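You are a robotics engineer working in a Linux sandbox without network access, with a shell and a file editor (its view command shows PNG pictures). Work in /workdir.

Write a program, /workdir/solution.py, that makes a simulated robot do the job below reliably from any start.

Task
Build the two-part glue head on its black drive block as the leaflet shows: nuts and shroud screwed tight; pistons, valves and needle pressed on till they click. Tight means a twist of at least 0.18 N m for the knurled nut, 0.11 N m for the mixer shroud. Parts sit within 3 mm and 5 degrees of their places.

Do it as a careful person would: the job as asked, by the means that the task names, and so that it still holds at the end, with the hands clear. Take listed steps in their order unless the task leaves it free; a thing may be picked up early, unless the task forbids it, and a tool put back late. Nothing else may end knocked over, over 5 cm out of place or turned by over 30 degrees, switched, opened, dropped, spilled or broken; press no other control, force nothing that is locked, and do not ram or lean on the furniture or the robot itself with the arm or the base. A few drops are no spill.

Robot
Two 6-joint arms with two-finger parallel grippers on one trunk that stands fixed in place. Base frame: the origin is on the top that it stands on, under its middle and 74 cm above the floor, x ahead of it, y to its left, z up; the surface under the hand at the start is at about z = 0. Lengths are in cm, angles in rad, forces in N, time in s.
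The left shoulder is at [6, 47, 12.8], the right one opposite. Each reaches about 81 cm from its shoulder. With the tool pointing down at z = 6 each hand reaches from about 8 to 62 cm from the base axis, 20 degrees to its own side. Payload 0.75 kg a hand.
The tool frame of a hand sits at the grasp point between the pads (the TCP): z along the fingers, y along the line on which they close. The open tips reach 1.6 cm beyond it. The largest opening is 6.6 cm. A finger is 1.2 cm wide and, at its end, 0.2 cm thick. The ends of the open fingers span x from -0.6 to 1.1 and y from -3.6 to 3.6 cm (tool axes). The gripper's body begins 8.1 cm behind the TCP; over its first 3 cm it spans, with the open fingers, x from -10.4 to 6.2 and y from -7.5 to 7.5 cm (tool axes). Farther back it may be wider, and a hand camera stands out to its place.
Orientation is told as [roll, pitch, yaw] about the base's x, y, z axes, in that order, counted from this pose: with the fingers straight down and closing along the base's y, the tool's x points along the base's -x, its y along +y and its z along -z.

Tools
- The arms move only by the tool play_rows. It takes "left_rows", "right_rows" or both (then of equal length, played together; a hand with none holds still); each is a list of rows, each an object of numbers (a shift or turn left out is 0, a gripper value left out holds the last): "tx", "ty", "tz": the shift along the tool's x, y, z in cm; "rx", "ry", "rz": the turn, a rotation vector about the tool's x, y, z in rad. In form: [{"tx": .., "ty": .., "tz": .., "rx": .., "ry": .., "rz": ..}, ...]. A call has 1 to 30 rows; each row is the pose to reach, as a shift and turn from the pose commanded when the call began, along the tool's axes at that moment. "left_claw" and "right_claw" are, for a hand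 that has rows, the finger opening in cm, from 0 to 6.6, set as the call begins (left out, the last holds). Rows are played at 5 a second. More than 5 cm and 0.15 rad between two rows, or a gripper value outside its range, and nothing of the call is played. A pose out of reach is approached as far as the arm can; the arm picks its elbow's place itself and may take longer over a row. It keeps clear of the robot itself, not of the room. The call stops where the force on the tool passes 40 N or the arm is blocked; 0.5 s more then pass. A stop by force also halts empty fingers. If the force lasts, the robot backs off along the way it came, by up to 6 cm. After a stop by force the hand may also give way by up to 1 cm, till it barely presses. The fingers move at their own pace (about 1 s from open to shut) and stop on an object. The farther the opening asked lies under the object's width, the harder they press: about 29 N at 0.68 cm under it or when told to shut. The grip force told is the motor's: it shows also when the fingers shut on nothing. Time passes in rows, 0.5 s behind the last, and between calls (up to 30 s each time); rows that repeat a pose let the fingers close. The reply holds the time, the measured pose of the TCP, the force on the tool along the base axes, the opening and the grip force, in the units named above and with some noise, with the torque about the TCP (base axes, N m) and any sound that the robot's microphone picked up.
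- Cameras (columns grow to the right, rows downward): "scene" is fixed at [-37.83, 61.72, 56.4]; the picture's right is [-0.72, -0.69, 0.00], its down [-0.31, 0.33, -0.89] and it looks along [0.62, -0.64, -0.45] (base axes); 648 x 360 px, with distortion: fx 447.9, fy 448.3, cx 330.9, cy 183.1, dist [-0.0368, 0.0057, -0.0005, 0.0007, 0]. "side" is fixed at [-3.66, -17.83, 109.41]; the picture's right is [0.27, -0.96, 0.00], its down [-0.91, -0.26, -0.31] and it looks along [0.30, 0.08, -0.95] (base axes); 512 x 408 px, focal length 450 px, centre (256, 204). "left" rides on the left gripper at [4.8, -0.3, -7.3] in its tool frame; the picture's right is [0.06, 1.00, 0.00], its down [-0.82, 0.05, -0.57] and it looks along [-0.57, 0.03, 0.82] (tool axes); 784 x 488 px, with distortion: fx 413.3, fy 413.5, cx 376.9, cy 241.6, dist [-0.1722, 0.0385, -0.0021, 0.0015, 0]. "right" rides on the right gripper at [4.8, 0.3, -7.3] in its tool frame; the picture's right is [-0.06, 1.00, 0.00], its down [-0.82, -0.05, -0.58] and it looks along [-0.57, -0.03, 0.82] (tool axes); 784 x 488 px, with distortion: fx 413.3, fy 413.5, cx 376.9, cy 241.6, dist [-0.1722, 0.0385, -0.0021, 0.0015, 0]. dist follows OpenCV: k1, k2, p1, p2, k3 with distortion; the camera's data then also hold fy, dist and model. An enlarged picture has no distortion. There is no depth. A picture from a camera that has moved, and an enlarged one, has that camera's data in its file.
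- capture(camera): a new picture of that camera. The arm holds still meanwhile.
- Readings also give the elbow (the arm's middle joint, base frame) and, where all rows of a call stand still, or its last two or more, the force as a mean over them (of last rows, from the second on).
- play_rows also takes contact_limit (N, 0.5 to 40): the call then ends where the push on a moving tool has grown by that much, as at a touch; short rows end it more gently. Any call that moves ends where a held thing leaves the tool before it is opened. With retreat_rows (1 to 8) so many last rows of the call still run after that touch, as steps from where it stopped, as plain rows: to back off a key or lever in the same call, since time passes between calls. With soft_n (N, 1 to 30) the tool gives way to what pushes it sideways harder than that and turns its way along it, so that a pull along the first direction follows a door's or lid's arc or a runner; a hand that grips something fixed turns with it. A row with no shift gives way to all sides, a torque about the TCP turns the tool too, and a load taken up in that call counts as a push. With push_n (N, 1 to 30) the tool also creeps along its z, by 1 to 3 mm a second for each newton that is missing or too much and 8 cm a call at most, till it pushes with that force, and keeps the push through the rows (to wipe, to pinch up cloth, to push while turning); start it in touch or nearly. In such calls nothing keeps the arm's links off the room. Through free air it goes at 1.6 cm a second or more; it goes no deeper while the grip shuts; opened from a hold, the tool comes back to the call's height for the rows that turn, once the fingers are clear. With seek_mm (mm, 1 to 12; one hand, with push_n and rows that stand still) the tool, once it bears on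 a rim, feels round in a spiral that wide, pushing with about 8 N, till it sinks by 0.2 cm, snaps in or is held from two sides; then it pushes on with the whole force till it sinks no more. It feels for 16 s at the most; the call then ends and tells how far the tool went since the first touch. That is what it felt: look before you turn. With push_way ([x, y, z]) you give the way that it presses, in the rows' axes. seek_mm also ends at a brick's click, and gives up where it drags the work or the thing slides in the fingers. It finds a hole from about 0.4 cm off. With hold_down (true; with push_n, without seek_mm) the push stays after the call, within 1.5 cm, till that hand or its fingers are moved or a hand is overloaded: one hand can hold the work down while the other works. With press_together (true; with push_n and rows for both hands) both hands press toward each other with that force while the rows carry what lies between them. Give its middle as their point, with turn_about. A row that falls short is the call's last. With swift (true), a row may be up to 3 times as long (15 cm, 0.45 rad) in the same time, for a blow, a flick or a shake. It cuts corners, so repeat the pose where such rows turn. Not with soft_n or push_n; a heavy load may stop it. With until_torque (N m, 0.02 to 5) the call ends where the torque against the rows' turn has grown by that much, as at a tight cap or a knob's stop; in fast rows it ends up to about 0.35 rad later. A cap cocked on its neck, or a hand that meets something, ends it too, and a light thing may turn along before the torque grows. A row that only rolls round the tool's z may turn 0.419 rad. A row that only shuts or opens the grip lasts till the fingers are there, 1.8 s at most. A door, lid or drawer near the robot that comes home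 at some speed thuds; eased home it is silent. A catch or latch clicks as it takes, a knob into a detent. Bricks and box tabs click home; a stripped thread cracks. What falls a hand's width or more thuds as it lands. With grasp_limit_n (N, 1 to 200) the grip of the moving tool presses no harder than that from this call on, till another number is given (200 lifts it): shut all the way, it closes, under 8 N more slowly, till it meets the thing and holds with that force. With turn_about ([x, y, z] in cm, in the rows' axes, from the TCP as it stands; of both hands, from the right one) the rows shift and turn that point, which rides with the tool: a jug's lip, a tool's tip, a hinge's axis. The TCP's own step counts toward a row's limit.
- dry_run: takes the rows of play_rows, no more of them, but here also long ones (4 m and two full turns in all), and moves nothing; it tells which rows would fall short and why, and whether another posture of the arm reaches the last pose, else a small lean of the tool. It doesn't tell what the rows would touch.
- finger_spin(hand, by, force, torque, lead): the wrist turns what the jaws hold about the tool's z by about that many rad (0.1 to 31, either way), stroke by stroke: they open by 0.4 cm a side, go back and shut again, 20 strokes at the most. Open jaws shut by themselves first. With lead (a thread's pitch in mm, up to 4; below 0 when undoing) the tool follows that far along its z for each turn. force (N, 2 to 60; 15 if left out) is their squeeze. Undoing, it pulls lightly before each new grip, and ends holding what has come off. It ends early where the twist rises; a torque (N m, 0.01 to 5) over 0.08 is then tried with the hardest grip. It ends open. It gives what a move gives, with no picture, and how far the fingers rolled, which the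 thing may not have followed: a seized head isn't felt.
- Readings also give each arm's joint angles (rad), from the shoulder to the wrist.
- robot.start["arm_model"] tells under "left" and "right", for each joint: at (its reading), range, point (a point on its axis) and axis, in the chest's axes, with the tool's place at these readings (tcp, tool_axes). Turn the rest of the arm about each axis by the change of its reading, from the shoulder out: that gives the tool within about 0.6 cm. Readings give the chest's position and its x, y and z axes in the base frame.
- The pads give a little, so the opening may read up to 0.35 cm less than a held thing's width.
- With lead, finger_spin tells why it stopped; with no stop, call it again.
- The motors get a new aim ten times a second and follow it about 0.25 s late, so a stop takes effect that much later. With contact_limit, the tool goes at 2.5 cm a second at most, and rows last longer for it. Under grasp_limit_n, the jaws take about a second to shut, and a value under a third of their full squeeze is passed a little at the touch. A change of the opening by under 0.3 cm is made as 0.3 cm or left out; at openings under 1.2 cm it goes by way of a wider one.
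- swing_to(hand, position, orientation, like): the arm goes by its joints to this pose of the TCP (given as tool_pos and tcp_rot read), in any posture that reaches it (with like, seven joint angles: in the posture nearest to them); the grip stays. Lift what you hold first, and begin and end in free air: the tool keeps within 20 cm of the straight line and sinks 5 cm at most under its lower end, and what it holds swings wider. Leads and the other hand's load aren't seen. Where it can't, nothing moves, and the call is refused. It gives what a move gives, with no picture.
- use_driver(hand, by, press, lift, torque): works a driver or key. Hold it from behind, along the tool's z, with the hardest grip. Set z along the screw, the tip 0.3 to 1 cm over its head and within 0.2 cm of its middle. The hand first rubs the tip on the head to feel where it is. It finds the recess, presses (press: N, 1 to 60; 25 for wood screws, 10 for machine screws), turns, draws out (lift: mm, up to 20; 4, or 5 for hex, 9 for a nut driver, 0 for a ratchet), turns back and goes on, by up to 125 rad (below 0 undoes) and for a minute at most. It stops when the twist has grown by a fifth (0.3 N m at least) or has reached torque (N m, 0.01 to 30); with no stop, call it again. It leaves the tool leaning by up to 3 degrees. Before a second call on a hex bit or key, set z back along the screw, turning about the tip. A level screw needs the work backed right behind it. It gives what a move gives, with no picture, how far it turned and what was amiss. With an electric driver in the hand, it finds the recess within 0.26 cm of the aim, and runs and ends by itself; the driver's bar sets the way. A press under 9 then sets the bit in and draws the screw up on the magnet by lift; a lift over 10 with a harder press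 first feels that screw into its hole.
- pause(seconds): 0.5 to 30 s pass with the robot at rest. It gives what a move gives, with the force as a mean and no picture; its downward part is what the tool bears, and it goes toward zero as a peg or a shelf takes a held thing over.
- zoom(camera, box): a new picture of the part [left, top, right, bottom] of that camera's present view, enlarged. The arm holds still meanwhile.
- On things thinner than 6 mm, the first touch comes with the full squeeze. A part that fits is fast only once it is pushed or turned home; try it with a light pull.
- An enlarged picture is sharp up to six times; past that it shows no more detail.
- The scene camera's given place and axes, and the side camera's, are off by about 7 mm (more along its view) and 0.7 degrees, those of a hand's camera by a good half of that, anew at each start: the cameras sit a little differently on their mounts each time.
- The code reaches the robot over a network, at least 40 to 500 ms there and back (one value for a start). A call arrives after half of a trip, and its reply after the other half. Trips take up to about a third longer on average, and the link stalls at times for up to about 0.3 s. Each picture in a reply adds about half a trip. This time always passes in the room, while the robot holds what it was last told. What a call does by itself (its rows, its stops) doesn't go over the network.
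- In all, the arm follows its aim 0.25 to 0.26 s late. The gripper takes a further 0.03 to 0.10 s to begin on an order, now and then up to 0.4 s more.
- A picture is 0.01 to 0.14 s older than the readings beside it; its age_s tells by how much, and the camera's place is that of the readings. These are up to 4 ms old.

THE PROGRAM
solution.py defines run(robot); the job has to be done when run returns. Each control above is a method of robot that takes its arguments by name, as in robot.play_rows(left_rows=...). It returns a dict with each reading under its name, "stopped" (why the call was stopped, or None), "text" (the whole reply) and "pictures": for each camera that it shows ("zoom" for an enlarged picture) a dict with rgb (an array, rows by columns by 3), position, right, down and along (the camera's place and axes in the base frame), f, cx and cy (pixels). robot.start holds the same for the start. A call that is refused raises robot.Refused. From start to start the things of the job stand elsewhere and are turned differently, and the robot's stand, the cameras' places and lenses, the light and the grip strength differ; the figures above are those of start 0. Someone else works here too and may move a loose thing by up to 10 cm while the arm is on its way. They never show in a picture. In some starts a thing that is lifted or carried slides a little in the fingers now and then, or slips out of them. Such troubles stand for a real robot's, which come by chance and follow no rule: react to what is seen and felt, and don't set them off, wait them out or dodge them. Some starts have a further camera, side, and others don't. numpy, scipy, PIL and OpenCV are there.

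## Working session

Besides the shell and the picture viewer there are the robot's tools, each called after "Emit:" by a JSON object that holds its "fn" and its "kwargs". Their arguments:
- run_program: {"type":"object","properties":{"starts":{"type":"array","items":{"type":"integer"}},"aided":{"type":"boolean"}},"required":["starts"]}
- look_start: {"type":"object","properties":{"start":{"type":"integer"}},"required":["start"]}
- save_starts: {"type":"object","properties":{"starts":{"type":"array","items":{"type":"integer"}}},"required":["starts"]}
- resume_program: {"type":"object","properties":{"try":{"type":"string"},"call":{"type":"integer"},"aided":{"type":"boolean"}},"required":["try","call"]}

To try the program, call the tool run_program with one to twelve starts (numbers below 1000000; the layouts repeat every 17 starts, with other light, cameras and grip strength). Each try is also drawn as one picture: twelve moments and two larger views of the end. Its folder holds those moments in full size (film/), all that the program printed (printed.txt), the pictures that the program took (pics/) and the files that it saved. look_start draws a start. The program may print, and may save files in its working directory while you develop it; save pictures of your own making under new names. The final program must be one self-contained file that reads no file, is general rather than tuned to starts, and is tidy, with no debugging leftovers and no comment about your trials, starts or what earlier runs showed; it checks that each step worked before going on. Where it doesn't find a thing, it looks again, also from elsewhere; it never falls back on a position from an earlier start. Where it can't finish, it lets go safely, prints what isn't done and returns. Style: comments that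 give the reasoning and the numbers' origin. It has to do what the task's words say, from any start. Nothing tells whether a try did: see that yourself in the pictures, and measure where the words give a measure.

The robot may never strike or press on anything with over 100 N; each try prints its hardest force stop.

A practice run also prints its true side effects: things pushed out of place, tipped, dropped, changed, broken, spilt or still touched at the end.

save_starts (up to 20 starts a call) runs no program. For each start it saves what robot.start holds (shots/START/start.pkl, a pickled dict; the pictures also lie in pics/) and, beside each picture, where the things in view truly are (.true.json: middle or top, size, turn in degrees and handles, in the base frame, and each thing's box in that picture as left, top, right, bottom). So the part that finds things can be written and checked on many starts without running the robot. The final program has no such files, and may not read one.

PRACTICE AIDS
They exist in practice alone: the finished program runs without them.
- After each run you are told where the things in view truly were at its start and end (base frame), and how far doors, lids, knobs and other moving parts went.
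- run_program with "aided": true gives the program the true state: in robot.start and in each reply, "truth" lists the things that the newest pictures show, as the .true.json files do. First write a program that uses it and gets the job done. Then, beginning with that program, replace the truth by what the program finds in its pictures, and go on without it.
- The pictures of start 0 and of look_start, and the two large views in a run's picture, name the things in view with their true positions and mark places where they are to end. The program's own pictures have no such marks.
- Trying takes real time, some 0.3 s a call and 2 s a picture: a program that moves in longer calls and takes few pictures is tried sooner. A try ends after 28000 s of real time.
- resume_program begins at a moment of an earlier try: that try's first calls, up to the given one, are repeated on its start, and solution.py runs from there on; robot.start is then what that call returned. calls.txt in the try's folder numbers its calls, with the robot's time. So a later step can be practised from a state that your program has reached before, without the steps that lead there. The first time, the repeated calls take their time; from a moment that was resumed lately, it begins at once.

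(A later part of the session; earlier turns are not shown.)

```bash
cd /workdir && grep -n -A70 "PLAN.*valve" runs/041_start93/log.txt | cut -c1-170 | sed -n 1,175p
```

```text
145:304 PLAN check valve [38.8  12.26  0.57] left lean 90  cost 18.4 (1.4 1.1) ('lay', array([22.1, 30. ]))
146-307   before q 0.65 a 61 [-0.13  0.1   0.15] [-0.   5.8  0.4] err [-0.14 -0.    0.02] tilt 87/88 
147-320   gripped 1.36 [0.03 0.04 0.  ] B 1
148-323   in hand q 0.65 a 73 [ 0.07 -0.02  0.04] [-0.  -1.1  0.6] err [-0.09  0.01  0.02] tilt 89/88 
149:329 PLAN check valve [23.5  30.    0.73] left lean 35  cost 8.4 (2.0 0.3) ('stand', array([23.5, 30. ]))
150-331   before q 0.69 a 68 [-0.    0.25  0.05] [ 0.  -0.6  1.7] err [-0.07 -0.06 -0.02] tilt 87/88 
151-335   gripped 1.36 [-0.02 -0.04  0.03] B 1
152-338   in hand q 0.74 a 39 [ 0.05 -0.02 -0.  ] [0.1 0.4 0.1] err [-0.09 -0.02 -0.1 ] tilt 1/1 
153:345 PLAN check valve [23.5 30.   1.4] left lean 0  cost 1.1 (0.3 0.8) seat
154-347   before q 0.63 a 58 [0.   0.06 0.05] [0. 0. 0.] err [-0.07 -0.05 -0.05] tilt 0/0 
155-353   gripped 1.36 [-0.05  0.04 -0.05] B -2
156-356   in hand q 0.70 a 73 [-0.05 -0.02  0.03] [-0.3  0.2 -0. ] err [-0.01 -0.05 -0.1 ] tilt 1/1 
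157-356   anchor q 0.51 a 98 [-0.02 -0.01  0.09] [ 0.1 -0.  -0.1] err [-0.02 -0.03 -0.16] tilt 0/0 
158-360     entry [ 0.03 -0.02  0.9 ] [0.7 0.7] B 1 1.36 
159-361     entry [ 0.02 -0.02  0.89] [1.  0.2] B -0 1.36 
160-362     down [ 0.03 -0.01  0.9 ] [-0.3  0. ] B -9 1.36 
161-363     shove [0.01 0.26 0.58] [0.6 0.3] B 7 1.38 
162-364     press 9 [0.01 0.26 0.57] [0.6 0.3] B 9 1.38 
163-365     press 12 [0.   0.25 0.49] [0.8 0.3] B 14 1.38 
164-366     press 15 [0.01 0.26 0.22] [1.2 0.4] B 19 1.38 
165-371   seated q 0.11 a 36 [-0.04  0.07 -0.24] [-1.1 -0.6  0. ] err [ 0.15 -0.6  -0.44] tilt 1/48 c 0.09
166-371 TROUBLE Lost('it is not on its seat')
167-375   seated q 0.50 a 38 [-0.04  0.1  -1.02] [-2.7 -0.9  0. ] err [ 0.14 -0.54 -1.23] tilt 3/48 c 0.18
168:375 PLAN check valve [24.21  0.21  9.98] right lean 0  cost 3.0 (1.7 0.8) seat
169-378   before q 0.40 a 36 [-0.1   0.02  0.  ] [-0. -0.  0.] err [ 0.1  -0.68 -1.22] tilt 0/48 
170-385   gripped 1.23 [-0.01 -0.06  0.05] B -1
171-388   in hand q 0.28 a 67 [-0.78 -0.08  0.89] [0.1 0.1 0. ] err [ 0.1  -0.05 -2.09] tilt 0/44 
172-390   in hand q 0.29 a 57 [-0.5   0.03  0.48] [  0.3 -13.2   0. ] err [-0.11 -0.11 -1.64] tilt 13/44 
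173-390 TROUBLE Trouble('it is not seen in the fingers')
174-392   in hand q 0.29 a 66 [-0.88 -0.06  0.81] [-0.1  0.3  0. ] err [ 0.01  0.05 -1.99] tilt 0/44 
175-394   in hand q 0.30 a 67 [-0.81 -0.03  0.96] [ 0.5 -0.7  0. ] err [ 0.05  0.01 -2.1 ] tilt 1/44 
176-394 TROUBLE Trouble('it is not seen in the fingers')
177-403 TROUBLE Trouble('it is not seen in the fingers')
178:403 PLAN check valve [24.11  0.23  9.98] right lean 0  cost 3.7 (2.0 1.2) seat
179-405   before q 0.37 a 39 [ 0.1  -0.07 -0.  ] [-0. -0. -0.] err [-0.2  -0.75 -1.22] tilt 0/54 
180-408   gripped 1.23 [-0.06 -0.07 -0.11] B 1
181-411   in hand q 0.20 a 72 [-0.24  0.    0.06] [ 1.1 -0.9  0. ] err [-0.13 -0.52 -1.44] tilt 1/54 
182-413   in hand q 0.25 a 69 [-0.53 -0.06 -0.38] [-0.  -0.7  0. ] err [-0.02 -0.25 -0.96] tilt 1/54 
183-413 TROUBLE Trouble('it is not seen in the fingers')
184-415   in hand q 0.29 a 67 [-0.63 -0.03  0.2 ] [ 0.1 -0.8  0. ] err [-0.06 -0.2  -1.56] tilt 1/54 
185-417   in hand q 0.29 a 68 [-0.67 -0.04  0.29] [ 0.1 -0.5  0. ] err [-0.07 -0.09 -1.63] tilt 0/54 
186-417 TROUBLE Trouble('it is not seen in the fingers')
187-426 TROUBLE Trouble('it is not seen in the fingers')
188:426 PLAN check valve [24.21  0.16  9.98] right lean 0  cost 3.2 (1.8 1.0) seat
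189-428   before q 0.30 a 39 [ 0.04  0.09 -0.01] [ 0. -0.  0.] err [-0.26 -0.65 -1.13] tilt 0/65 
190-428 TROUBLE Lost('it is not where it was')
191-432   seated q 0.42 a 38 [-0.06  0.05 -0.73] [-1.9 -1.  -0. ] err [-0.39 -0.6  -0.83] tilt 2/65 c 0.00
192-432 find check valve 
193-434 find check valve [38.87 -1.96] z0.1 c0.00 q0.80 s0.80; [28.76  3.91] z1.0 c-0.71 q0.83 s0.47
194-436 find check valve [38.84 -2.01] z0.0 c0.00 q0.76 s0.76; [39.02 -2.03] z0.0 c0.10 q0.50 s0.55
195:436 PLAN check valve [38.84 -2.01  0.63] left lean -93 * cost 20.8 (2.5 1.3) ('lay', array([32.6, 12. ]))
196-439   before q 0.74 a 51 [-0.01  0.02  0.1 ] [-0.   1.   2.4] err [-0.1  -0.04  0.04] tilt 89/88 
197-444   gripped 2.78 [ 0.01  0.06 -0.03] B 0
198-447   in hand q 0.69 a 70 [ 0.17 -0.03 -0.04] [-0.5 -0.   1.4] err [-0.11  0.03  0.04] tilt 87/86 
199:457 PLAN check valve [34.   12.    0.73] left lean 45  cost 10.8 (3.3 0.3) ('stand', array([23.5, 30. ]))
200-459   before q 0.65 a 66 [ 0.01  0.35 -0.06] [ 0.  -1.3  2.4] err [-0.15  0.03 -0.13] tilt 86/88 
201-464   gripped 1.36 [-0.02 -0.06 -0.03] B 1
202-467   in hand q 0.68 a 68 [-0.01 -0.01 -0.13] [-0.3 -2.1 -0.3] err [-0.06 -0.17  0.01] tilt 2/2 
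203:473 PLAN check valve [23.5 30.   1.4] left lean 0  cost 2.0 (0.7 1.3) seat
204-475   before q 0.61 a 57 [-0.07  0.09  0.05] [0. 0. 0.] err [-0.14 -0.12 -0.05] tilt 0/0 
205-480   gripped 1.36 [ 0.   -0.   -0.14] B -0
206-483   in hand q 0.66 a 75 [-0.03 -0.01 -0.02] [-0.6  0.1 -0. ] err [-0.03  0.07 -0.1 ] tilt 0/0 
207-483   anchor q 0.45 a 107 [-0.01  0.04  0.08] [ 0.  0. -0.] err [ 0.02  0.07 -0.12] tilt 0/0 
208-484     entry [-0.08 -0.43  2.44] [-0.8 -0.2] B 4 1.36 
209-484     entry [-0.08 -0.43  2.44] [-0.8 -0.2] B 4 1.36 
210-485     down [-0.33 -1.09  1.9 ] [-2.7 -0.7] B 7 1.38 
211-486     shove [-0.55 -0.6   1.99] [-1.3 -0.1] B 9 1.39 
212-486 TROUBLE Trouble('it did not go in')
213-490   in hand q 0.49 a 63 [ 0.1   0.05 -0.02] [ -0.5 -10.4  -0. ] err [-0.09  0.02 -0.42] tilt 10/20 
214-490   anchor q 0.42 a 109 [0.02 0.04 0.09] [ 0. -0. -0.] err [-0.01  0.08 -0.13] tilt 0/0 
215-495     entry [ 0.04 -0.23  2.26] [-2.9 -1. ] B 4 1.38 
216-495     entry [ 0.04 -0.23  2.26] [-2.9 -1. ] B 4 1.38 
217-496     down [-0.06 -0.89  1.94] [-2.  -0.5] B 17 1.38 
218-497     shove [-0.3  -0.58  1.66] [-0.9  0. ] B 11 1.39 
219-497 TROUBLE Trouble('it did not go in')
220-501   in hand q 0.66 a 44 [ 0.26  0.   -0.3 ] [ 0.1 -7.6  0. ] err [-0.14 -0.25 -0.45] tilt 8/25 
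221-501   anchor q 0.44 a 113 [0.04 0.07 0.07] [-0.  -0.1 -0.1] err [-0.01  0.1  -0.11] tilt 0/0 
222-504     entry [ 0.03 -0.21  2.32] [-1.7 -0.7] B 3 1.39 
223-504     entry [ 0.03 -0.21  2.32] [-1.7 -0.7] B 3 1.39 
224-505     down [ 0.   -0.53  2.15] [-2.1 -0.2] B 21 1.36 
225-506     shove [-0.27  0.28  1.36] [1.1 0.7] B 11 1.26 
226-506 TROUBLE Trouble('it did not go in')
227-510   in hand q 0.64 a 48 [ 0.2  -0.02 -1.11] [ 0.  -0.1  0. ] err [-0.06 -0.17 -0.2 ] tilt 0/9 
228-510   anchor q 0.42 a 108 [0.04 0.02 0.15] [ 0.  -0.2 -0.1] err [ 0.02  0.06 -0.21] tilt 0/0 
229-510 TROUBLE Trouble('it has slid too far in the fingers')
230-519 TROUBLE Trouble('it has slid too far in the fingers')
231:519 PLAN check valve [23.43 30.09  1.45] left lean 0  cost 2.1 (0.8 1.3) seat
232-521   before q 0.08 a 56 [-0.24  0.4  -0.  ] [0. 0. 0.] err [ 0.43 -2.02  0.65] tilt 0/88 
233-521 TROUBLE Lost('it is not where it was')
234-521 find check valve 
235-523 find check valve [22.86 32.5 ] z0.0 c0.84 q0.68 s1.10; [22.86 32.5 ] z0.0 c0.84 q0.67 s1.10
236-525 find check valve [22.89 32.5 ] z0.0 c0.89 q0.67 s1.11; [22.89 32.5 ] z0.0 c0.89 q0.66 s1.11
237:525 PLAN check valve [22.89 32.5   0.74] left lean 90  cost 19.7 (2.0 1.1) ('lay', array([22.1, 30. ]))
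238-527   before q 0.71 a 61 [0.03 0.19 0.09] [ 0.   0.4 -5.3] err [-0.07 -0.05  0.04] tilt 88/88 
239-531   gripped 1.36 [-0.03 -0.03  0.13] B 1
240-534   in hand q 0.62 a 72 [-0.08 -0.01  0.07] [ 0.  -0.5 -0.4] err [-0.17 -0.02  0.1 ] tilt 88/88 
241:541 PLAN check valve [23.5  30.    0.73] left lean 35  cost 9.0 (2.3 0.3) ('stand', array([23.5, 30. ]))
242-543   before q 0.72 a 69 [0.02 0.03 0.05] [-0.   0.5 -0. ] err [-0.05 -0.08  0.08] tilt 88/88 
243-547   gripped 1.38 [0.05 0.07 0.09] B 1
244-550   in hand q 0.70 a 40 [ 0.1  -0.03  0.04] [0.  0.3 0. ] err [-0.15 -0.12  0.  ] tilt 0/2 
245:557 PLAN check valve [23.5 30.   1.4] left lean 0  cost 1.6 (0.6 1.1) seat
246-559   before q 0.58 a 57 [0.1  0.14 0.04] [-0.  0. -0.] err [-0.07  0.04 -0.06] tilt 0/0 
247-564   gripped 1.36 [-0.01 -0.04 -0.01] B 1
248-567   in hand q 0.70 a 73 [ 0.07 -0.02 -0.01] [ 0.5 -0.3  0. ] err [-0.03 -0.01 -0.19] tilt 1/1 
249-567   anchor q 0.59 a 98 [-0.01 -0.05  0.05] [ 0.  -0.1  0.1] err [-0.03  0.01 -0.15] tilt 0/0 
250-578     entry [ 0.15 -0.16  1.14] [0.4 0.2] B -3 1.36 
251-579     entry [ 0.04 -0.09  0.91] [0.9 0.2] B 0 1.36 
252-580     down [ 0.03 -0.09  0.78] [-0.7 -0.1] B -8 1.36 
253-581     press 9 [-0.05  0.18  0.53] [0.3 0.2] B 9 1.38 
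254-582     press 12 [-0.04  0.18  0.48] [0.3 0.1] B 15 1.38 
255-587   seated q 0.66 a 40 [-0.08  0.15  0.21] [-2.3 -0.6 -0. ] err [-0.09  0.   -0.09] tilt 2/6 c 0.94
256-596     push 7 [-0.    0.03 -0.19] [0.1 0. ] B 14 0.0 
257-597     push 10 [ 0.12 -0.04 -0.29] [-0.  -0.4] B 14 0.0 
258-598     push 13 [ 0.11 -0.02 -0.31] [ 0.1 -0.3] B 17 0.0 
259-599    ! heard: snap
260-599     push 16 [-0.07 -0.06 -0.76] [ 0.2 -0.1] B 15 0.0 CLICK
261-601 DONE check valve 930.1
262:601 PLAN check valve [38.82 -1.98  0.62] left lean -68  cost 13.7 (2.2 3.8) ('stand', array([23.5, 30. ]))
263-603   before q 0.01 a 62 [ 0.1  -0.01 -0.  ] [-0.   0.2  5.2] err [ 8.77 -9.11 -0.08] tilt 88/88 
264-603 TROUBLE Lost('it is not where it was')
265-603 find check valve 
266-605 find check valve [30.14  7.16] z0.0 c0.82 q0.67 s1.08; [30.16  7.16] z0.0 c0.78 q0.66 s1.05
267-607 find check valve [30.09  7.29] z0.0 c0.83 q0.67 s1.09; [30.2   7.15] z-0.0 c0.81 q0.59 s0.99
268:607 PLAN check valve [30.09  7.29  0.75] left lean -140  cost 21.5 (3.1 2.0) ('lay', array([22.8 , 28.79]))
269-609   before q 0.64 a 72 [-0.06 -0.07  0.02] [-0.  -1.5 -1.3] err [-0.02  0.16  0.07] tilt 88/88 
270-613   gripped 1.38 [ 0.08 -0.04  0.15] B -0
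271-617   in hand q 0.65 a 89 [ 0.1  -0.01  0.05] [ 0.3 -5.5  0.3] err [-0.12 -0.17  0.01] tilt 82/82 
272:624 PLAN check valve [23.5  30.    0.73] left lean 35  cost 9.3 (2.5 0.5) ('stand', array([35.5, -6. ]))
273-627   before q 0.75 a 71 [0.18 0.18 0.08] [-0.   0.2  0.1] err [-0.13  0.04  0.11] tilt 88/88 
274-631   gripped 1.38 [ 0.   -0.02  0.15] B 1
275-635   in hand q 0.75 a 41 [ 0.07 -0.02  0.41] [-0.  21.1 -0. ] err [-0.25 -0.43 -0.28] tilt 21/2 
276:642 PLAN check valve [35.5 -6.   1.4] right lean 0  cost 1.5 (0.4 1.1) seat
277-645 LEANING 0.1339190847132307 0.641078311293002
278-645   before q 0.64 a 64 [0.25 0.34 0.12] [ 0.4  0.5 -2.2] err [ 0.01 -0.02  0.03] tilt 1/0 
279:645 PLAN check valve [35.93 -5.09  1.53] right lean 0  cost 1.4 (0.4 1.0) seat
280-647   before q 0.65 a 60 [-0.05 -0.01  0.01] [-0. -0. -0.] err [-0.04 -0.03  0.05] tilt 1/0 
281-651   gripped 1.38 [-0.02 -0.06 -0.08] B -0
282-654   in hand q 0.75 a 73 [-0.04 -0.03 -0.01] [ 0.8 -0.   0. ] err [-0.03  0.08 -0.1 ] tilt 1/1 
283-654   anchor q 0.55 a 108 [0.01 0.05 0.05] [0.2 0.  0.1] err [-0.02  0.03 -0.12] tilt 0/0 
284-661     entry [-0.04 -0.03  1.14] [-0.2  0. ] B -1 1.38 
285-662     entry [-0.01 -0.03  1.12] [-0.2 -0. ] B 1 1.38 
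286-663     down [0.04 0.06 0.83] [0.1 0.1] B 3 1.38 
287-664     press 9 [0.03 0.04 0.52] [0.1 0.2] B 6 1.38 
288-665     press 12 [0.02 0.08 0.39] [0.2 0.2] B 10 1.36 
289-666    ! heard: snap
290-666     press 15 [ 0.04 -0.02 -0.02] [-0.   0.3] B 8 1.36 CLICK
291-669 DONE check valve 1046.8
292-669 PLAN mixer tube [ 26.77 -36.97   3.34] right lean 0  cost 0.4 (0.2 0.2) seat
293-671   before q 0.60 a 54 [-0.   -0.04 -0.03] [ 0.  -0.1 -0. ] err [ 0.    0.07 -0.09] tilt 0/0 
294-675   gripped 0.88 [-0.05 -0.02  0.02] B -0
295-678   in hand q 0.45 a 79 [-0.13 -0.04  0.16] [ 0.2 -0.2 -0. ] err [ 0.02  0.05 -0.21] tilt 0/0 
296-678   anchor q 0.50 a 89 [ 0.    0.07 -0.09] [-0.   0.1 -0.1] err [-0.02  0.02  0.05] tilt 0/0 
297-685     entry [ 0.03 -0.05  1.13] [ 0.2 -0.1] B -8 0.88 
298-686     entry [0.   0.03 0.73] [ 0.3 -0.2] B -9 0.88 
299-687     down [-0.01  0.01  0.4 ] [0.1 0. ] B 3 0.88 
300-688     press 7 [ 0.01  0.02 -0.34] [-0.5  0.4] B 2 0.88 
301-692   seated q 0.45 a 53 [ 0.02  0.02 -0.11] [ 0.4 -0.2 -0. ] err [ 0.01  0.   -0.21] tilt 0/0 c 0.97
302-692 DONE mixer tube 1073.5
303-692 PLAN mixer shroud [39.66  3.3   1.29] left lean 68  cost 3.5 (1.3 1.3) seat
304-695   before q 0.50 a 91 [-0.17  0.23 -0.02] [0.  0.5 0.6] err [-0.02  0.09 -0.13] tilt 96/95 
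305-700   gripped 2.04 [-0.01  0.03 -0.  ] B -0
306-703   in hand q 0.52 a 87 [-0.1  -0.01  0.21] [-0.   4.3 -0.1] err [-0.01 -0.01 -0.29] tilt 4/5 
307-703   anchor q 0.64 a 107 [ 0.02  0.08 -0.06] [ 0.   0.1 -0.1] err [ 0.04  0.1  -0.07] tilt 0/0 
308-710     entry [-0.03 -0.    7.93] [-0.2 -0.3] B -9 2.04 
309-711     entry [-0.07  0.1   7.32] [0.3 0. ] B -7 2.04 
310-712     down [0.01 0.   6.97] [-0.  -0.1] B -1 2.04 
311-713     down [ 0.17 -0.09  4.73] [ 0.1 -0.1] B 0 2.04 
312-714     down [ 0.06 -0.    2.47] [0.3 0.2] B -1 2.04 
313-715     down [ 0.04 -0.04  0.45] [0.1 0.2] B 0 2.04 
314-722   seated q 0.52 a 68 [-0.07  0.03  0.09] [-1.1  1.3  0. ] err [-0.01  0.09  0.02] tilt 2/0 c 0.96
315-727     stroke 5.49 tw 0.03 [-0.1   0.03  0.3 ] 2.07
316-734     stroke 10.99 tw -0.00 [-0.11  0.02  0.15] 2.13
317-736     stroke 16.47 tw 0.04 [-0.1  -0.01  0.29] 2.07
318-740     stroke 20.13 tw -0.10 [-0.14 -0.07  0.14] 2.08
319-744     twist 20.13 tw 0.23 [-0.09 -0.08  0.14] 2.07
```

```bash
cd /workdir && cat dev/valve.py dev/ed.py && sed -n 1,223p src/30_things.py
```

```text
"""valve insertions: radial drift by stage: valve.py PAT [kind]"""
import glob,sys,re,numpy as np,pickle
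np.set_printoptions(precision=2,suppress=True,linewidth=200)
KIND=sys.argv[2] if len(sys.argv)>2 else 'valve'
rows=[]
for f in sorted(sum((glob.glob('/workdir/runs/%s/log.txt'%p) for p in sys.argv[1].split()),[])):
    L=open(f).read().split('\n'); kind=None; cur=[]; C=None
    for i,l in enumerate(L):
        if ' PLAN ' in l: kind=l.split('PLAN ')[1].split(' [')[0]; side='left' if ' left ' in l else 'right'; lean=int(re.search(r'lean (-?\d+)',l)[1])
        m=re.match(r'(\d+)\s+(entry|down|shove|press \d+) \[(.*?)\].*B (-?\d+) ([\d.]+)( CLICK)?',l)
        if m: cur.append((m[2],np.array(m[3].split(),float),int(m[4]),bool(m[6]),int(m[1])))
        elif cur and '!' not in l:
            if KIND in kind:
                if C is None: C=pickle.load(open(f.replace('log.txt','events.pkl'),'rb'))[1]
                r=C[cur[0][4]-1][2]; p=np.array(r[side+'_tool_pos']); out=p[:2]-[6,47 if side=='left' else -47]; R=np.linalg.norm(out); out/=R
                yaw=r[side+'_tcp_rot'][2]; closing=abs(np.dot([-np.sin(yaw),np.cos(yaw)],out))
                nxt=[x for x in L[i:i+40] if 'TROUBLE' in x or 'DONE' in x or 'push' in x or 'PLAN' in x][:1] or ['']
                res='click' if cur[-1][3] else 'push' if 'push' in nxt[0] else nxt[0].split("'")[-2] if "'" in nxt[0] else '?'
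                rows.append(dict(run=f.split('/')[-2],n=cur[0][4],R=R,lean=lean,closing=closing,res=res,st=[(c[0],c[1][:2]@out,np.cross(np.r_[out,0],np.r_[c[1][:2],0])[2],c[1][2],c[2]) for c in cur]))
            cur=[]
if __name__=='__main__':
  from collections import Counter
  print(Counter(r['res'] for r in rows))
  for name,sel in (('shove w/o touch',lambda r:any(b[0]=='shove' and a[4]<3 for a,b in zip(r['st'],r['st'][1:]))),('shove touch',lambda r:any(b[0]=='shove' and a[4]>=3 for a,b in zip(r['st'],r['st'][1:]))),('no shove',lambda r:not any(s[0]=='shove' for s in r['st']))):
    S=[r for r in rows if sel(r)]; print(name,Counter(r['res'][:14] for r in S))
  for lo,hi in((0,42),(42,48),(48,52),(52,70)):
    for cl in(0,1):
        S=[r for r in rows if lo<=r['R']<hi and (r['closing']>.7)==cl and r['res']!='it did not go in']
        if not S: continue
        first=[(a,b) for r in S for a,b in [next(((a,b) for a,b in zip(r['st'],r['st'][1:]) if b[0][:2] in('sh','pr')),(None,None))] if a]
        d=np.array([[b[1]-a[1],b[2]-a[2],b[3]-a[3],a[1],a[3]] for a,b in first])
        print(lo,hi,'closing radial' if cl else 'closing across',len(S),dict(Counter(r['res'][:12] for r in S)),'first press drad,dtan,dz,rad0,z0',d.mean(0),d.std(0))
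def sub(f,a,b):
    f='/workdir/'+(f if '/' in f else [x for x in __import__('os').listdir('/workdir/src') if f in x][0].join(['src/','']))
    s=open(f).read(); assert s.count(a)==1,(f,a,s.count(a)); open(f,'w').write(s.replace(a,b))
# ---------------------------------------------------------------- the things
# Sizes were measured from close pictures.  Each part has its origin under its middle and its z axis
# pointing up as it is built in.  The block and the manifold have their long side along y.

MAT, PALE, DARK, BLUE, RED, ORANGE, YELLOW, GREEN, UNKNOWN = range(9)


def circle(centre, r):
    """Samples round a level circle: their places, the step from one to the next, and the way outward."""
    count = 32 if r > .5 else 12
    out = about(2, (np.arange(count) + .5) * 2 * np.pi / count)[:, :, 0]
    return centre + r * out, np.cross(Z, out) * 2 * np.pi * r / count, out


def rectangle(centre, u, v):
    """The same for the rectangle with the half sides u and v, leaving out its corners."""
    sides = []
    for across, along in (u, v), (-u, v), (v, u), (-v, u):
        length = np.linalg.norm(along)
        share = np.linspace(-1, 1, min(4 + int(4 * length), 40))[:, None] * max(1 - .5 / length, .7)
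        sides.append(np.broadcast_arrays(centre + across + share * along, (share[1] - share[0]) * along, unit(across)))
    return np.concatenate(sides, axis=1)


def edge(samples, below, above):
    """Edge samples with the normals of the two faces that meet there, each given as (outward, upward)."""
    points, steps, out = samples
    return np.stack([points, steps, below[0] * out + below[1] * Z, above[0] * out + above[1] * Z], 1)


def hole(x, y, z, r, facing=1):
    return edge(circle([x, y, z], r), (0, facing), (0, facing))


def flat_edge(samples, normal):
    """Edge samples of something printed on a flat face."""
    return np.stack(np.broadcast_arrays(*samples[:2], normal, normal), 1)


def bands(r, *heights):
    return [edge(circle(Z * z, r), (1, 0), (1, 0)) for z in heights]


class Kind:
    """A shape, made of lathed bodies (x, y, [(radius, z), ...]) and boxes (half x, half y, z0, z1, chamfer).

    paint: from the bottom up, (up to this z, its colours, colours that it may also show).
    labels: the square letters A (centre, normal, half side); each has a B across the middle.
    hold, width: the height at which the fingers take it, and its width there.
    lying: on its side, the height of its middle and how far its top end points down.
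    fussy: how much it minds being pressed home by a leaning hand.
    flips: whether it can come to stand upside down, and is then the wrong way up.
    """

    def __init__(self, name, lathes=(), boxes=(), paint=(), marks=(), labels=(), hold=0., width=0., lying=None,
                 fussy=0., flips=False):
        self.name, self.boxes, self.paint, self.hold, self.width = name, boxes, paint, hold, width
        self.fussy, self.flips = fussy, flips
        self.lying_height, self.slant = lying or (width / 2, 0.)
        self.lathes = [(np.array([x, y, 0.]), np.array(profile, float)) for x, y, profile in lathes]
        # For collisions everything is a prism: centre, half sizes, radius of its upright edges.
        self.prisms = [([0, 0, (z0 + z1) / 2], [hx, hy, (z1 - z0) / 2], 0) for hx, hy, z0, z1, _ in boxes]
        edges, cones = list(marks), []
        for hx, hy, z0, z1, c in boxes:
            edges += [edge(rectangle(Z * z, X * (hx - less), Y * (hy - less)), *faces) for z, less, faces in (
                (z0, 0, [(0, -1), (1, 0)]), (z1 - c, 0, [(1, 0), (.7, .7)]), (z1, c, [(.7, .7), (0, 1)]))]
        for centre, profile in self.lathes:
            closed = np.r_[profile[:1] * [0, 1], profile, profile[-1:] * [0, 1]]
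            normals = unit(np.diff(closed, axis=0)[:, ::-1] * [1, -1])
            edges += [edge(circle(centre + Z * z, r), *normals[i:i + 2]) for i, (r, z) in enumerate(profile)]
            for (r0, z0), (r1, z1) in zip(profile, profile[1:]):
                if z1 - z0 > .25:
                    r = max(r0, r1)
                    self.prisms.append((centre + Z * (z0 + z1) / 2, [r, r, (z1 - z0) / 2], r))
                    cones.append([*centre[:2], r0, z0, r1, z1])
        self.labels = []
        for centre, normal, half in labels:
            for sign in 1, -1:
                frame = rectangle(np.array(centre) * [1, sign, 1], Y * half, np.cross(normal, Y) * half)
                edges.append(flat_edge(frame, normal))
                self.labels.append((frame[0] - .25 * half * frame[2], normal, sign))
        self.rims, self.cones = np.concatenate(edges), np.reshape(cones, (-1, 6))
        self.foot = 2 * max(self.prisms[0][1][:2])
        self.height = max(centre[2] + half[2] for centre, half, _ in self.prisms)
        self.radius = np.linalg.norm(self.rims[:, 0] - Z * self.height / 2, axis=1).max()

    def coat(self, height):
        """Its colours at a height, and those that it may also show there."""
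        return next((list(own), list(allowed)) for top, own, allowed in self.paint if height <= top)

    def balls(self):
        """Balls (x, y, z, radius) that roughly fill it, for while it is carried."""
        balls = []
        for centre, half, _ in self.prisms:
            r = min(half[:2])
            for y in np.linspace(r - half[1], half[1] - r, 1 + int(2 * (half[1] - r) / 1.5)):
                for z in np.linspace(-1, 1, 3) * max(half[2] - .7 * r, 0):
                    balls.append([centre[0], centre[1] + y, centre[2] + z, min(r, half[2] + .3 * r)])
        return np.unique(balls, axis=0)

    def edges(self, eye):
        """Edge samples that face the eye: places, steps, and weights, which are halved inside the outline."""
        facing = np.einsum('ik,ijk->ij', unit(eye - self.rims[:, 0]), self.rims[:, 2:])
        seen = facing.max(1) > .12
        found = [(self.rims[seen, 0], self.rims[seen, 1], np.where(facing[seen].min(1) < 0, 1, .5))]
        for x, y, r0, z0, r1, z1 in self.cones:   # the two lines along which the eye grazes a cone
            cosine = (r0 + (r1 - r0) * (eye[2] - z0) / (z1 - z0)) / np.hypot(eye[0] - x, eye[1] - y)
            count = 3 + int(3 * (z1 - z0))
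            for sign in (1, -1) * int(abs(cosine) < 1):
                out = about(2, np.arctan2(eye[1] - y, eye[0] - x) + sign * np.arccos(cosine))[:, 0]
                step = (out * (r1 - r0) + Z * (z1 - z0)) / count
                found.append(([x, y, z0] + out * r0 + np.outer(np.arange(count) + .5, step),
                              np.tile(step, (count, 1)), np.ones(count)))
        return [np.concatenate(column) for column in zip(*found)]

    def hides(self, eye, points):
        """Which points it hides from the eye; its own surface doesn't count."""
        ray = points - eye
        ray[np.abs(ray) < 1e-9] = 1e-9
        x, y, r0, z0, r1, z1 = self.cones.T[:, :, None]
        ends = (np.array([z0 + .01, z1 - .01]) - eye[2]) / ray[:, 2]
        first, last = np.maximum(ends.min(0), 0), np.minimum(ends.max(0), 1)
        nearest = ((x - eye[0]) * ray[:, 0] + (y - eye[1]) * ray[:, 1]) / (ray[:, :2] ** 2).sum(1)
        at = eye + np.array([first, last, np.clip(nearest, first, last)])[..., None] * ray
        within = np.hypot(at[..., 0] - x, at[..., 1] - y) < r0 + (r1 - r0) * (at[..., 2] - z0) / (z1 - z0) - .03
        hidden = (within & (first < last)).any((0, 1))
        for hx, hy, z0, z1, c in self.boxes:
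            c = c / 2 + .03
            ends = (np.array([[[c - hx, c - hy, z0 + .01]], [[hx - c, hy - c, z1 - c]]]) - eye) / ray
            hidden |= np.maximum(ends.min(0).max(1), 0) < np.minimum(ends.max(0).min(1), 1)
        return hidden


def turned(name, profile, **more):
    return Kind(name, [(0, 0, profile)], **more)


def barrel(name, r, colour):
    return turned(name, [(r, 0), (r, 4.94), (r - .06, 5)], paint=[(5, [colour], [DARK])], hold=3.5, width=2 * r,
                  marks=bands(r, .7, 4.4) + [hole(0, 0, 5, r - .26), hole(0, 0, 0, r - .26, -1)])


def piston(name, r, bore):
    return turned(name, [(r, 0), (r, 1.62), (r - .18, 1.8)], paint=[(1.8, [PALE], [DARK])], hold=1., width=2 * r,
                  marks=bands(r, .39, .59, 1.19, 1.4) + [hole(0, 0, 0, bore, -1)], flips=True)


TIE_ROD = [(.6, 3.4), (.6, 8.4), (.4, 8.4), (.4, 9.9), (.29, 9.9), (.29, 11.5), (.2, 11.6)]
BLOCK = Kind('drive block',
             [(0, 6.4, TIE_ROD), (0, -6.4, TIE_ROD),
              (0, 2.1, [(.75, 3.4), (.75, 4.6), (.35, 4.6), (.35, 5.48), (.23, 5.6)]),
              (0, -2.1, [(.65, 3.4), (.65, 4.6), (.25, 4.6), (.25, 5.48), (.13, 5.6)])],
             [(4.2, 9.4, 0, .8, .1), (2.5, 7.6, .8, 3.4, .15)],
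             paint=[(.9, [PALE], [DARK]), (3.5, [DARK], []), (12, [PALE, DARK], [MAT])], hold=3.2,
             marks=[hole(x, y, 1.03, .17) for x in (-3.4, 3.4) for y in (-8.6, 8.6)], labels=[([-2.5, 2, 2], -X, .65)])
PISTONS = LARGE_PISTON, SMALL_PISTON = piston('large piston', 1.36, .37), piston('small piston', .96, .27)
RESIN_BARREL, HARDENER_BARREL = barrel('resin barrel', 1.8, BLUE), barrel('hardener barrel', 1.4, RED)
OUTLET = [(1.28, 2.5), (1.28, 4.23), (.89, 4.23), (.89, 5.06), (.4, 5.06), (.4, 5.85), (.25, 6)]
MANIFOLD = Kind('manifold', [(0, 0, OUTLET)], [(2, 7.6, .5, 2.5, .08)],
                paint=[(6, [PALE], [DARK, BLUE, RED])], hold=1.5, width=4.,
                marks=[hole(0, sign * y, 2.5, r) for y, r in ((2.9, .81), (6.4, .43)) for sign in (1, -1)],
                labels=[([-1.2, 4.5, 2.5], Z, .5), ([-2, 2.1, 1.47], -X, .7)])
NUT = turned('knurled nut', [(.74, 0), (.74, .88), (1.25, .88), (1.25, 2.06)], paint=[(2.1, [YELLOW], [DARK, ORANGE])],
             marks=[hole(0, 0, 2.06, .32), hole(0, 0, 0, .32, -1)], hold=1.5, width=2.5, lying=(1.05, -.5),
             flips=True)
VALVE = turned('check valve', [(.6, 0), (.68, .08), (.68, 1.85), (.75, 1.85), (.75, 2.8), (.7, 2.86)],
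               paint=[(1.85, [PALE, DARK], [MAT]), (2.9, [ORANGE], [RED, YELLOW, DARK])],
               marks=bands(.68, .28, .44, .72, .88) + [hole(0, 0, 2.86, .29)], hold=2.4, width=1.5, lying=(.73, -.038),
               fussy=14., flips=True)
MIXER = turned('mixer tube', [(.86, 0), (.86, 1.12), (.52, 1.54), (.52, 5.9), (.47, 6), (.28, 6), (.28, 6.68)],
               paint=[(6.7, [PALE], [DARK, GREEN])], hold=3.6, width=1.04, lying=(.7, .071))
SHROUD = turned('mixer shroud', [(1.34, 0), (1.34, 2.4), (1.06, 2.4), (1.06, 5.6)], paint=[(5.6, [DARK], [PALE])],
                marks=[hole(0, 0, 5.6, .61), hole(0, 0, 0, 1.14, -1)], hold=3.9, width=2.12, lying=(1.3, .087),
                flips=True)
NEEDLE = turned('dosing needle', [(.6, 0), (.6, 1.29), (.2, 1.74), (.06, 1.74), (.06, 2.7)],
                paint=[(1.74, [GREEN], [DARK]), (2.7, [PALE], [MAT, DARK])], hold=.75, width=1.2)
PEG_BOARD = Kind('peg board', boxes=[(2.8, 8.5, 0, .75, .08)], paint=[(2, [PALE], [DARK])], hold=.6)
# Its pegs hardly show, but are in the way.
PEG_BOARD.prisms += [([0, y, 1.2], [r, r, .5], r) for y, r in ((0, .95), (5.6, .35), (-5.6, .35))]
# The leaflet's frame lies in its sheet: origin in the middle of its lower edge, z up the slope.
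LEAFLET = Kind('leaflet', boxes=[(.2, 21, 0, 32.3, 0)], paint=[(33, [PALE], range(DARK, UNKNOWN))], hold=2.,
               marks=[flat_edge(rectangle([-.2, 0, 16.15], Y * 21, Z * 16.15), -X)], lying=(13.24, -.96))
STAND = Kind('stand of an arm, with its clamp',
             [(0, 0, [(10.5, 0), (10.5, .7), (7, .7), (7, 18)]), (-15.5, 0, [(6.5, 0), (6.5, 2)])])
# The robot refuses to bring a hand into these, round its post and its stands; mapped with dry_run.
POST = turned('post', [(5.9, 0), (5.9, 5.6), (3.6, 5.6), (3.6, 14)])
KEEP_OUT = turned('zone round a stand', [(7, 0), (7, 18)])
KEEP_OUT.prisms = [([2.55, 0, 6.9], [8.4, 9.75, 3.45], 7.3)]
STANDS = np.array([[6, 47, 0], [6, -47, 0]])


class Thing:
    def __init__(self, kind, where, margin=.25):
        self.kind, self.pose = kind, where
        self.margin = margin   # how far off its place may be, sideways
        self.home = False      # whether it is built in for good
        self.turned = 0.       # how far it has been screwed
        self.troubles = 0      # how often the present work on it has gone wrong
        self.pushes = 0        # how often it has been pushed since it was put in

    @property
    def middle(self):
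        return carry(self.pose, Z * self.kind.height / 2)


# A nut lies either aslant on both its ends, or level on its rim alone.
STANDING, LYING, UPSIDE_DOWN, ON_RIM = range(4)


def resting(kind, place, heading, attitude):
    """The pose of a thing that rests on the table with its middle over a place."""
    tilt, height = {STANDING: (0, kind.height / 2), LYING: (np.pi / 2 + kind.slant, kind.lying_height),
                    UPSIDE_DOWN: (np.pi, kind.height / 2), ON_RIM: (np.pi / 2, kind.width / 2)}[attitude]
    R = about(2, heading) @ about(1, tilt)
    return pose(np.r_[place, height] - R[:, 2] * kind.height / 2, R)


def is_lying(where):
    return abs(where[2, 2]) < .85


def is_upright(where):
    return where[2, 2] >= .85
```

```bash
cd /workdir && grep -n -m1 -A48 "PLAN check valve.*seat" runs/041_start98/log.txt | cut -c1-150; OMP_NUM_THREADS=1 python3 dev/valve.py '03[1-9]_* 04*'
```

```text
146:358 PLAN check valve [23.5 30.   1.4] left lean 0  cost 1.1 (0.3 0.8) seat
147-360   before q 0.62 a 59 [0.03 0.09 0.04] [0. 0. 0.] err [ 0.04 -0.1  -0.06] tilt 0/0 
148-367   gripped 1.38 [ 0.08 -0.02 -0.08] B -1
149-370   in hand q 0.70 a 78 [-0.06 -0.    0.04] [-0.2 -0.2 -0. ] err [ 0.03  0.01 -0.11] tilt 1/1 
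150-370   anchor q 0.51 a 97 [-0.01 -0.01  0.04] [ 0.1 -0.1 -0. ] err [-0.03 -0.01 -0.12] tilt 0/0 
151-373     entry [0.01 0.02 1.11] [1.  0.1] B 1 1.38 
152-374     entry [ 0.05 -0.09  0.9 ] [0.7 0.2] B -1 1.38 
153-375     down [ 0.07 -0.09  0.94] [-0.2  0. ] B -9 1.38 
154-376     shove [0.05 0.18 0.72] [0.4 0.3] B 5 1.38 
155-377     press 9 [0.03 0.19 0.64] [0.5 0.3] B 9 1.38 
156-378     press 12 [0.05 0.18 0.56] [0.8 0.4] B 14 1.38 
157-379     press 15 [0.05 0.16 0.49] [0.7 0.4] B 16 1.38 
158-384   seated q 0.58 a 43 [-0.    0.18  0.6 ] [-7.4 -0.4  0. ] err [-0.01  0.06 -0.01] tilt 7/11 c 0.91
159-392     push 7 [-0.01  0.01 -0.28] [ 0.1 -0. ] B 6 0.0 
160-393     push 10 [-0.02  0.04 -0.29] [ 0.1 -0. ] B 10 0.0 
161-394     push 13 [-0.02  0.05 -0.31] [-0.  0.] B 15 0.0 
162-395     push 16 [-0.07  0.1  -0.32] [0.2 0.1] B 20 0.0 
163-396     push 19 [-0.07  0.11 -0.34] [0.2 0.1] B 22 0.0 
164-397     push 22 [-0.06  0.13 -0.34] [0.4 0.2] B 26 0.0 
165-398     push 25 [-0.05  0.14 -0.36] [0.4 0.2] B 30 0.0 
166-400 TROUBLE Trouble('it did not click')
167-402   seated q 0.27 a 34 [-0.03  0.14 -0.67] [-2.7 -0.4  0. ] err [ 0.17 -0.49 -0.87] tilt 3/56 c 0.24
168-402 TROUBLE Lost('it is not on its seat')
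169-406   seated q 0.53 a 32 [-0.01 -0.01 -1.61] [ 0.3 -0.2 -0. ] err [ 0.2  -0.72 -1.81] tilt 0/56 c 0.11
170-406 PLAN check valve [24.78  0.1   9.39] left lean 0  cost inf (inf inf) ('stand', array([24.78,  0.1 ]))
171-406 TROUBLE Lost('no hand can take it')
172-410   seated q 0.55 a 33 [-0.01 -0.02 -1.52] [ 0.7 -0.2  0. ] err [ 0.19 -0.73 -1.72] tilt 1/56 c 0.05
173-410 PLAN check valve [24.78  0.1   9.48] left lean 0  cost inf (inf inf) ('stand', array([24.78,  0.1 ]))
174-410 TROUBLE Lost('no hand can take it')
175-414   seated q 0.49 a 39 [-0.04  0.07 -0.88] [-1.6 -0.7 -0. ] err [ 0.15 -0.59 -1.08] tilt 2/56 c 0.12
176-414 find check valve 
177-416 find check valve [24.27  1.84] z1.0 c0.80 q0.57 s0.97; [25.48  0.76] z0.1 c0.54 q0.29 s0.56
178-418 find check valve [24.28  1.82] z1.0 c0.60 q0.55 s0.85; [23.84  0.43] z0.0 c0.44 q0.22 s0.44
179-418 PLAN check valve [24.28  1.82 11.79] left lean 0  cost 6.8 (5.1 1.2) seat
180-420   before q 0.34 a 36 [0.2  0.16 0.01] [ 0.  0. -0.] err [-0.1   1.19  0.6 ] tilt 0/56 
181-420 TROUBLE Lost('it is not where it was')
182-424   seated q 0.54 a 34 [-0.01 -0.02 -1.61] [ 0.8 -0.3  0. ] err [ 0.19 -0.74 -1.81] tilt 1/56 c 0.06
183-424 PLAN check valve [24.78  0.1   9.39] left lean 0  cost inf (inf inf) ('stand', array([24.78,  0.1 ]))
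184-424 TROUBLE Lost('no hand can take it')
185-428   seated q 0.56 a 35 [-0.04  0.06 -1.12] [-1.4 -0.7  0. ] err [ 0.15 -0.6  -1.32] tilt 2/56 c 0.28
186-428 PLAN check valve [24.78  0.1   9.88] left lean 0  cost 4.2 (2.6 1.1) seat
187-430   before q 0.45 a 34 [-0.06  0.17 -0.01] [0. 0. 0.] err [ 0.14 -0.52 -1.33] tilt 0/56 
188-433   gripped 1.26 [ 0.09 -0.03 -0.01] B -7
189-436   in hand q 0.28 a 71 [ 0.08 -0.01  0.13] [-0.  -1.9  0. ] err [-0.01 -0.41 -1.67] tilt 2/54 
190-438   in hand q 0.27 a 71 [ 0.06 -0.    0.15] [ 0.1 -1.8  0. ] err [ 0.07 -0.35 -1.61] tilt 2/53 
191-438 TROUBLE Trouble('it is not seen in the fingers')
192-440   in hand q 0.27 a 71 [ 0.08 -0.01  0.13] [ 0.  -1.8  0. ] err [ 0.09 -0.41 -1.59] tilt 2/54 
193-442   in hand q 0.27 a 71 [ 0.08 -0.01  0.13] [ 0.1 -1.8  0. ] err [ 0.   -0.36 -1.59] tilt 2/54 
194-442 TROUBLE Trouble('it is not seen in the fingers')
Counter({'click': 168, 'it did not go in': 14, 'push': 10, 'it did not go home': 2, 'it is not on its seat': 2, '?': 1, 'it did not click': 1})
shove w/o touch Counter({'click': 39, 'it did not go ': 3, 'push': 2, '?': 1, 'it did not cli': 1, 'it is not on i': 1})
shove touch Counter({'click': 18, 'it did not go ': 12, 'push': 1})
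no shove Counter({'click': 111, 'push': 7, 'it did not go ': 1, 'it is not on i': 1})
0 42 closing across 32 {'click': 32} first press drad,dtan,dz,rad0,z0 [-0.03  0.   -0.28  0.02  0.87] [0.05 0.03 0.1  0.05 0.14]
42 48 closing across 79 {'click': 75, 'push': 3, 'it did not g': 1} first press drad,dtan,dz,rad0,z0 [-0.04 -0.   -0.3   0.02  0.85] [0.07 0.04 0.1  0.05 0.12]
48 52 closing across 61 {'?': 1, 'click': 51, 'it did not c': 1, 'push': 5, 'it did not g': 1, 'it is not on': 2} first press drad,dtan,dz,rad0,z0 [-0.05  0.01 -0.34  0.02  0.9 ] [0.07 0.03 0.21 0.05 0.15]
52 70 closing across 12 {'push': 2, 'click': 10} first press drad,dtan,dz,rad0,z0 [-0.06 -0.01 -0.45  0.01  0.89] [0.05 0.02 0.1  0.04 0.1 ]
```

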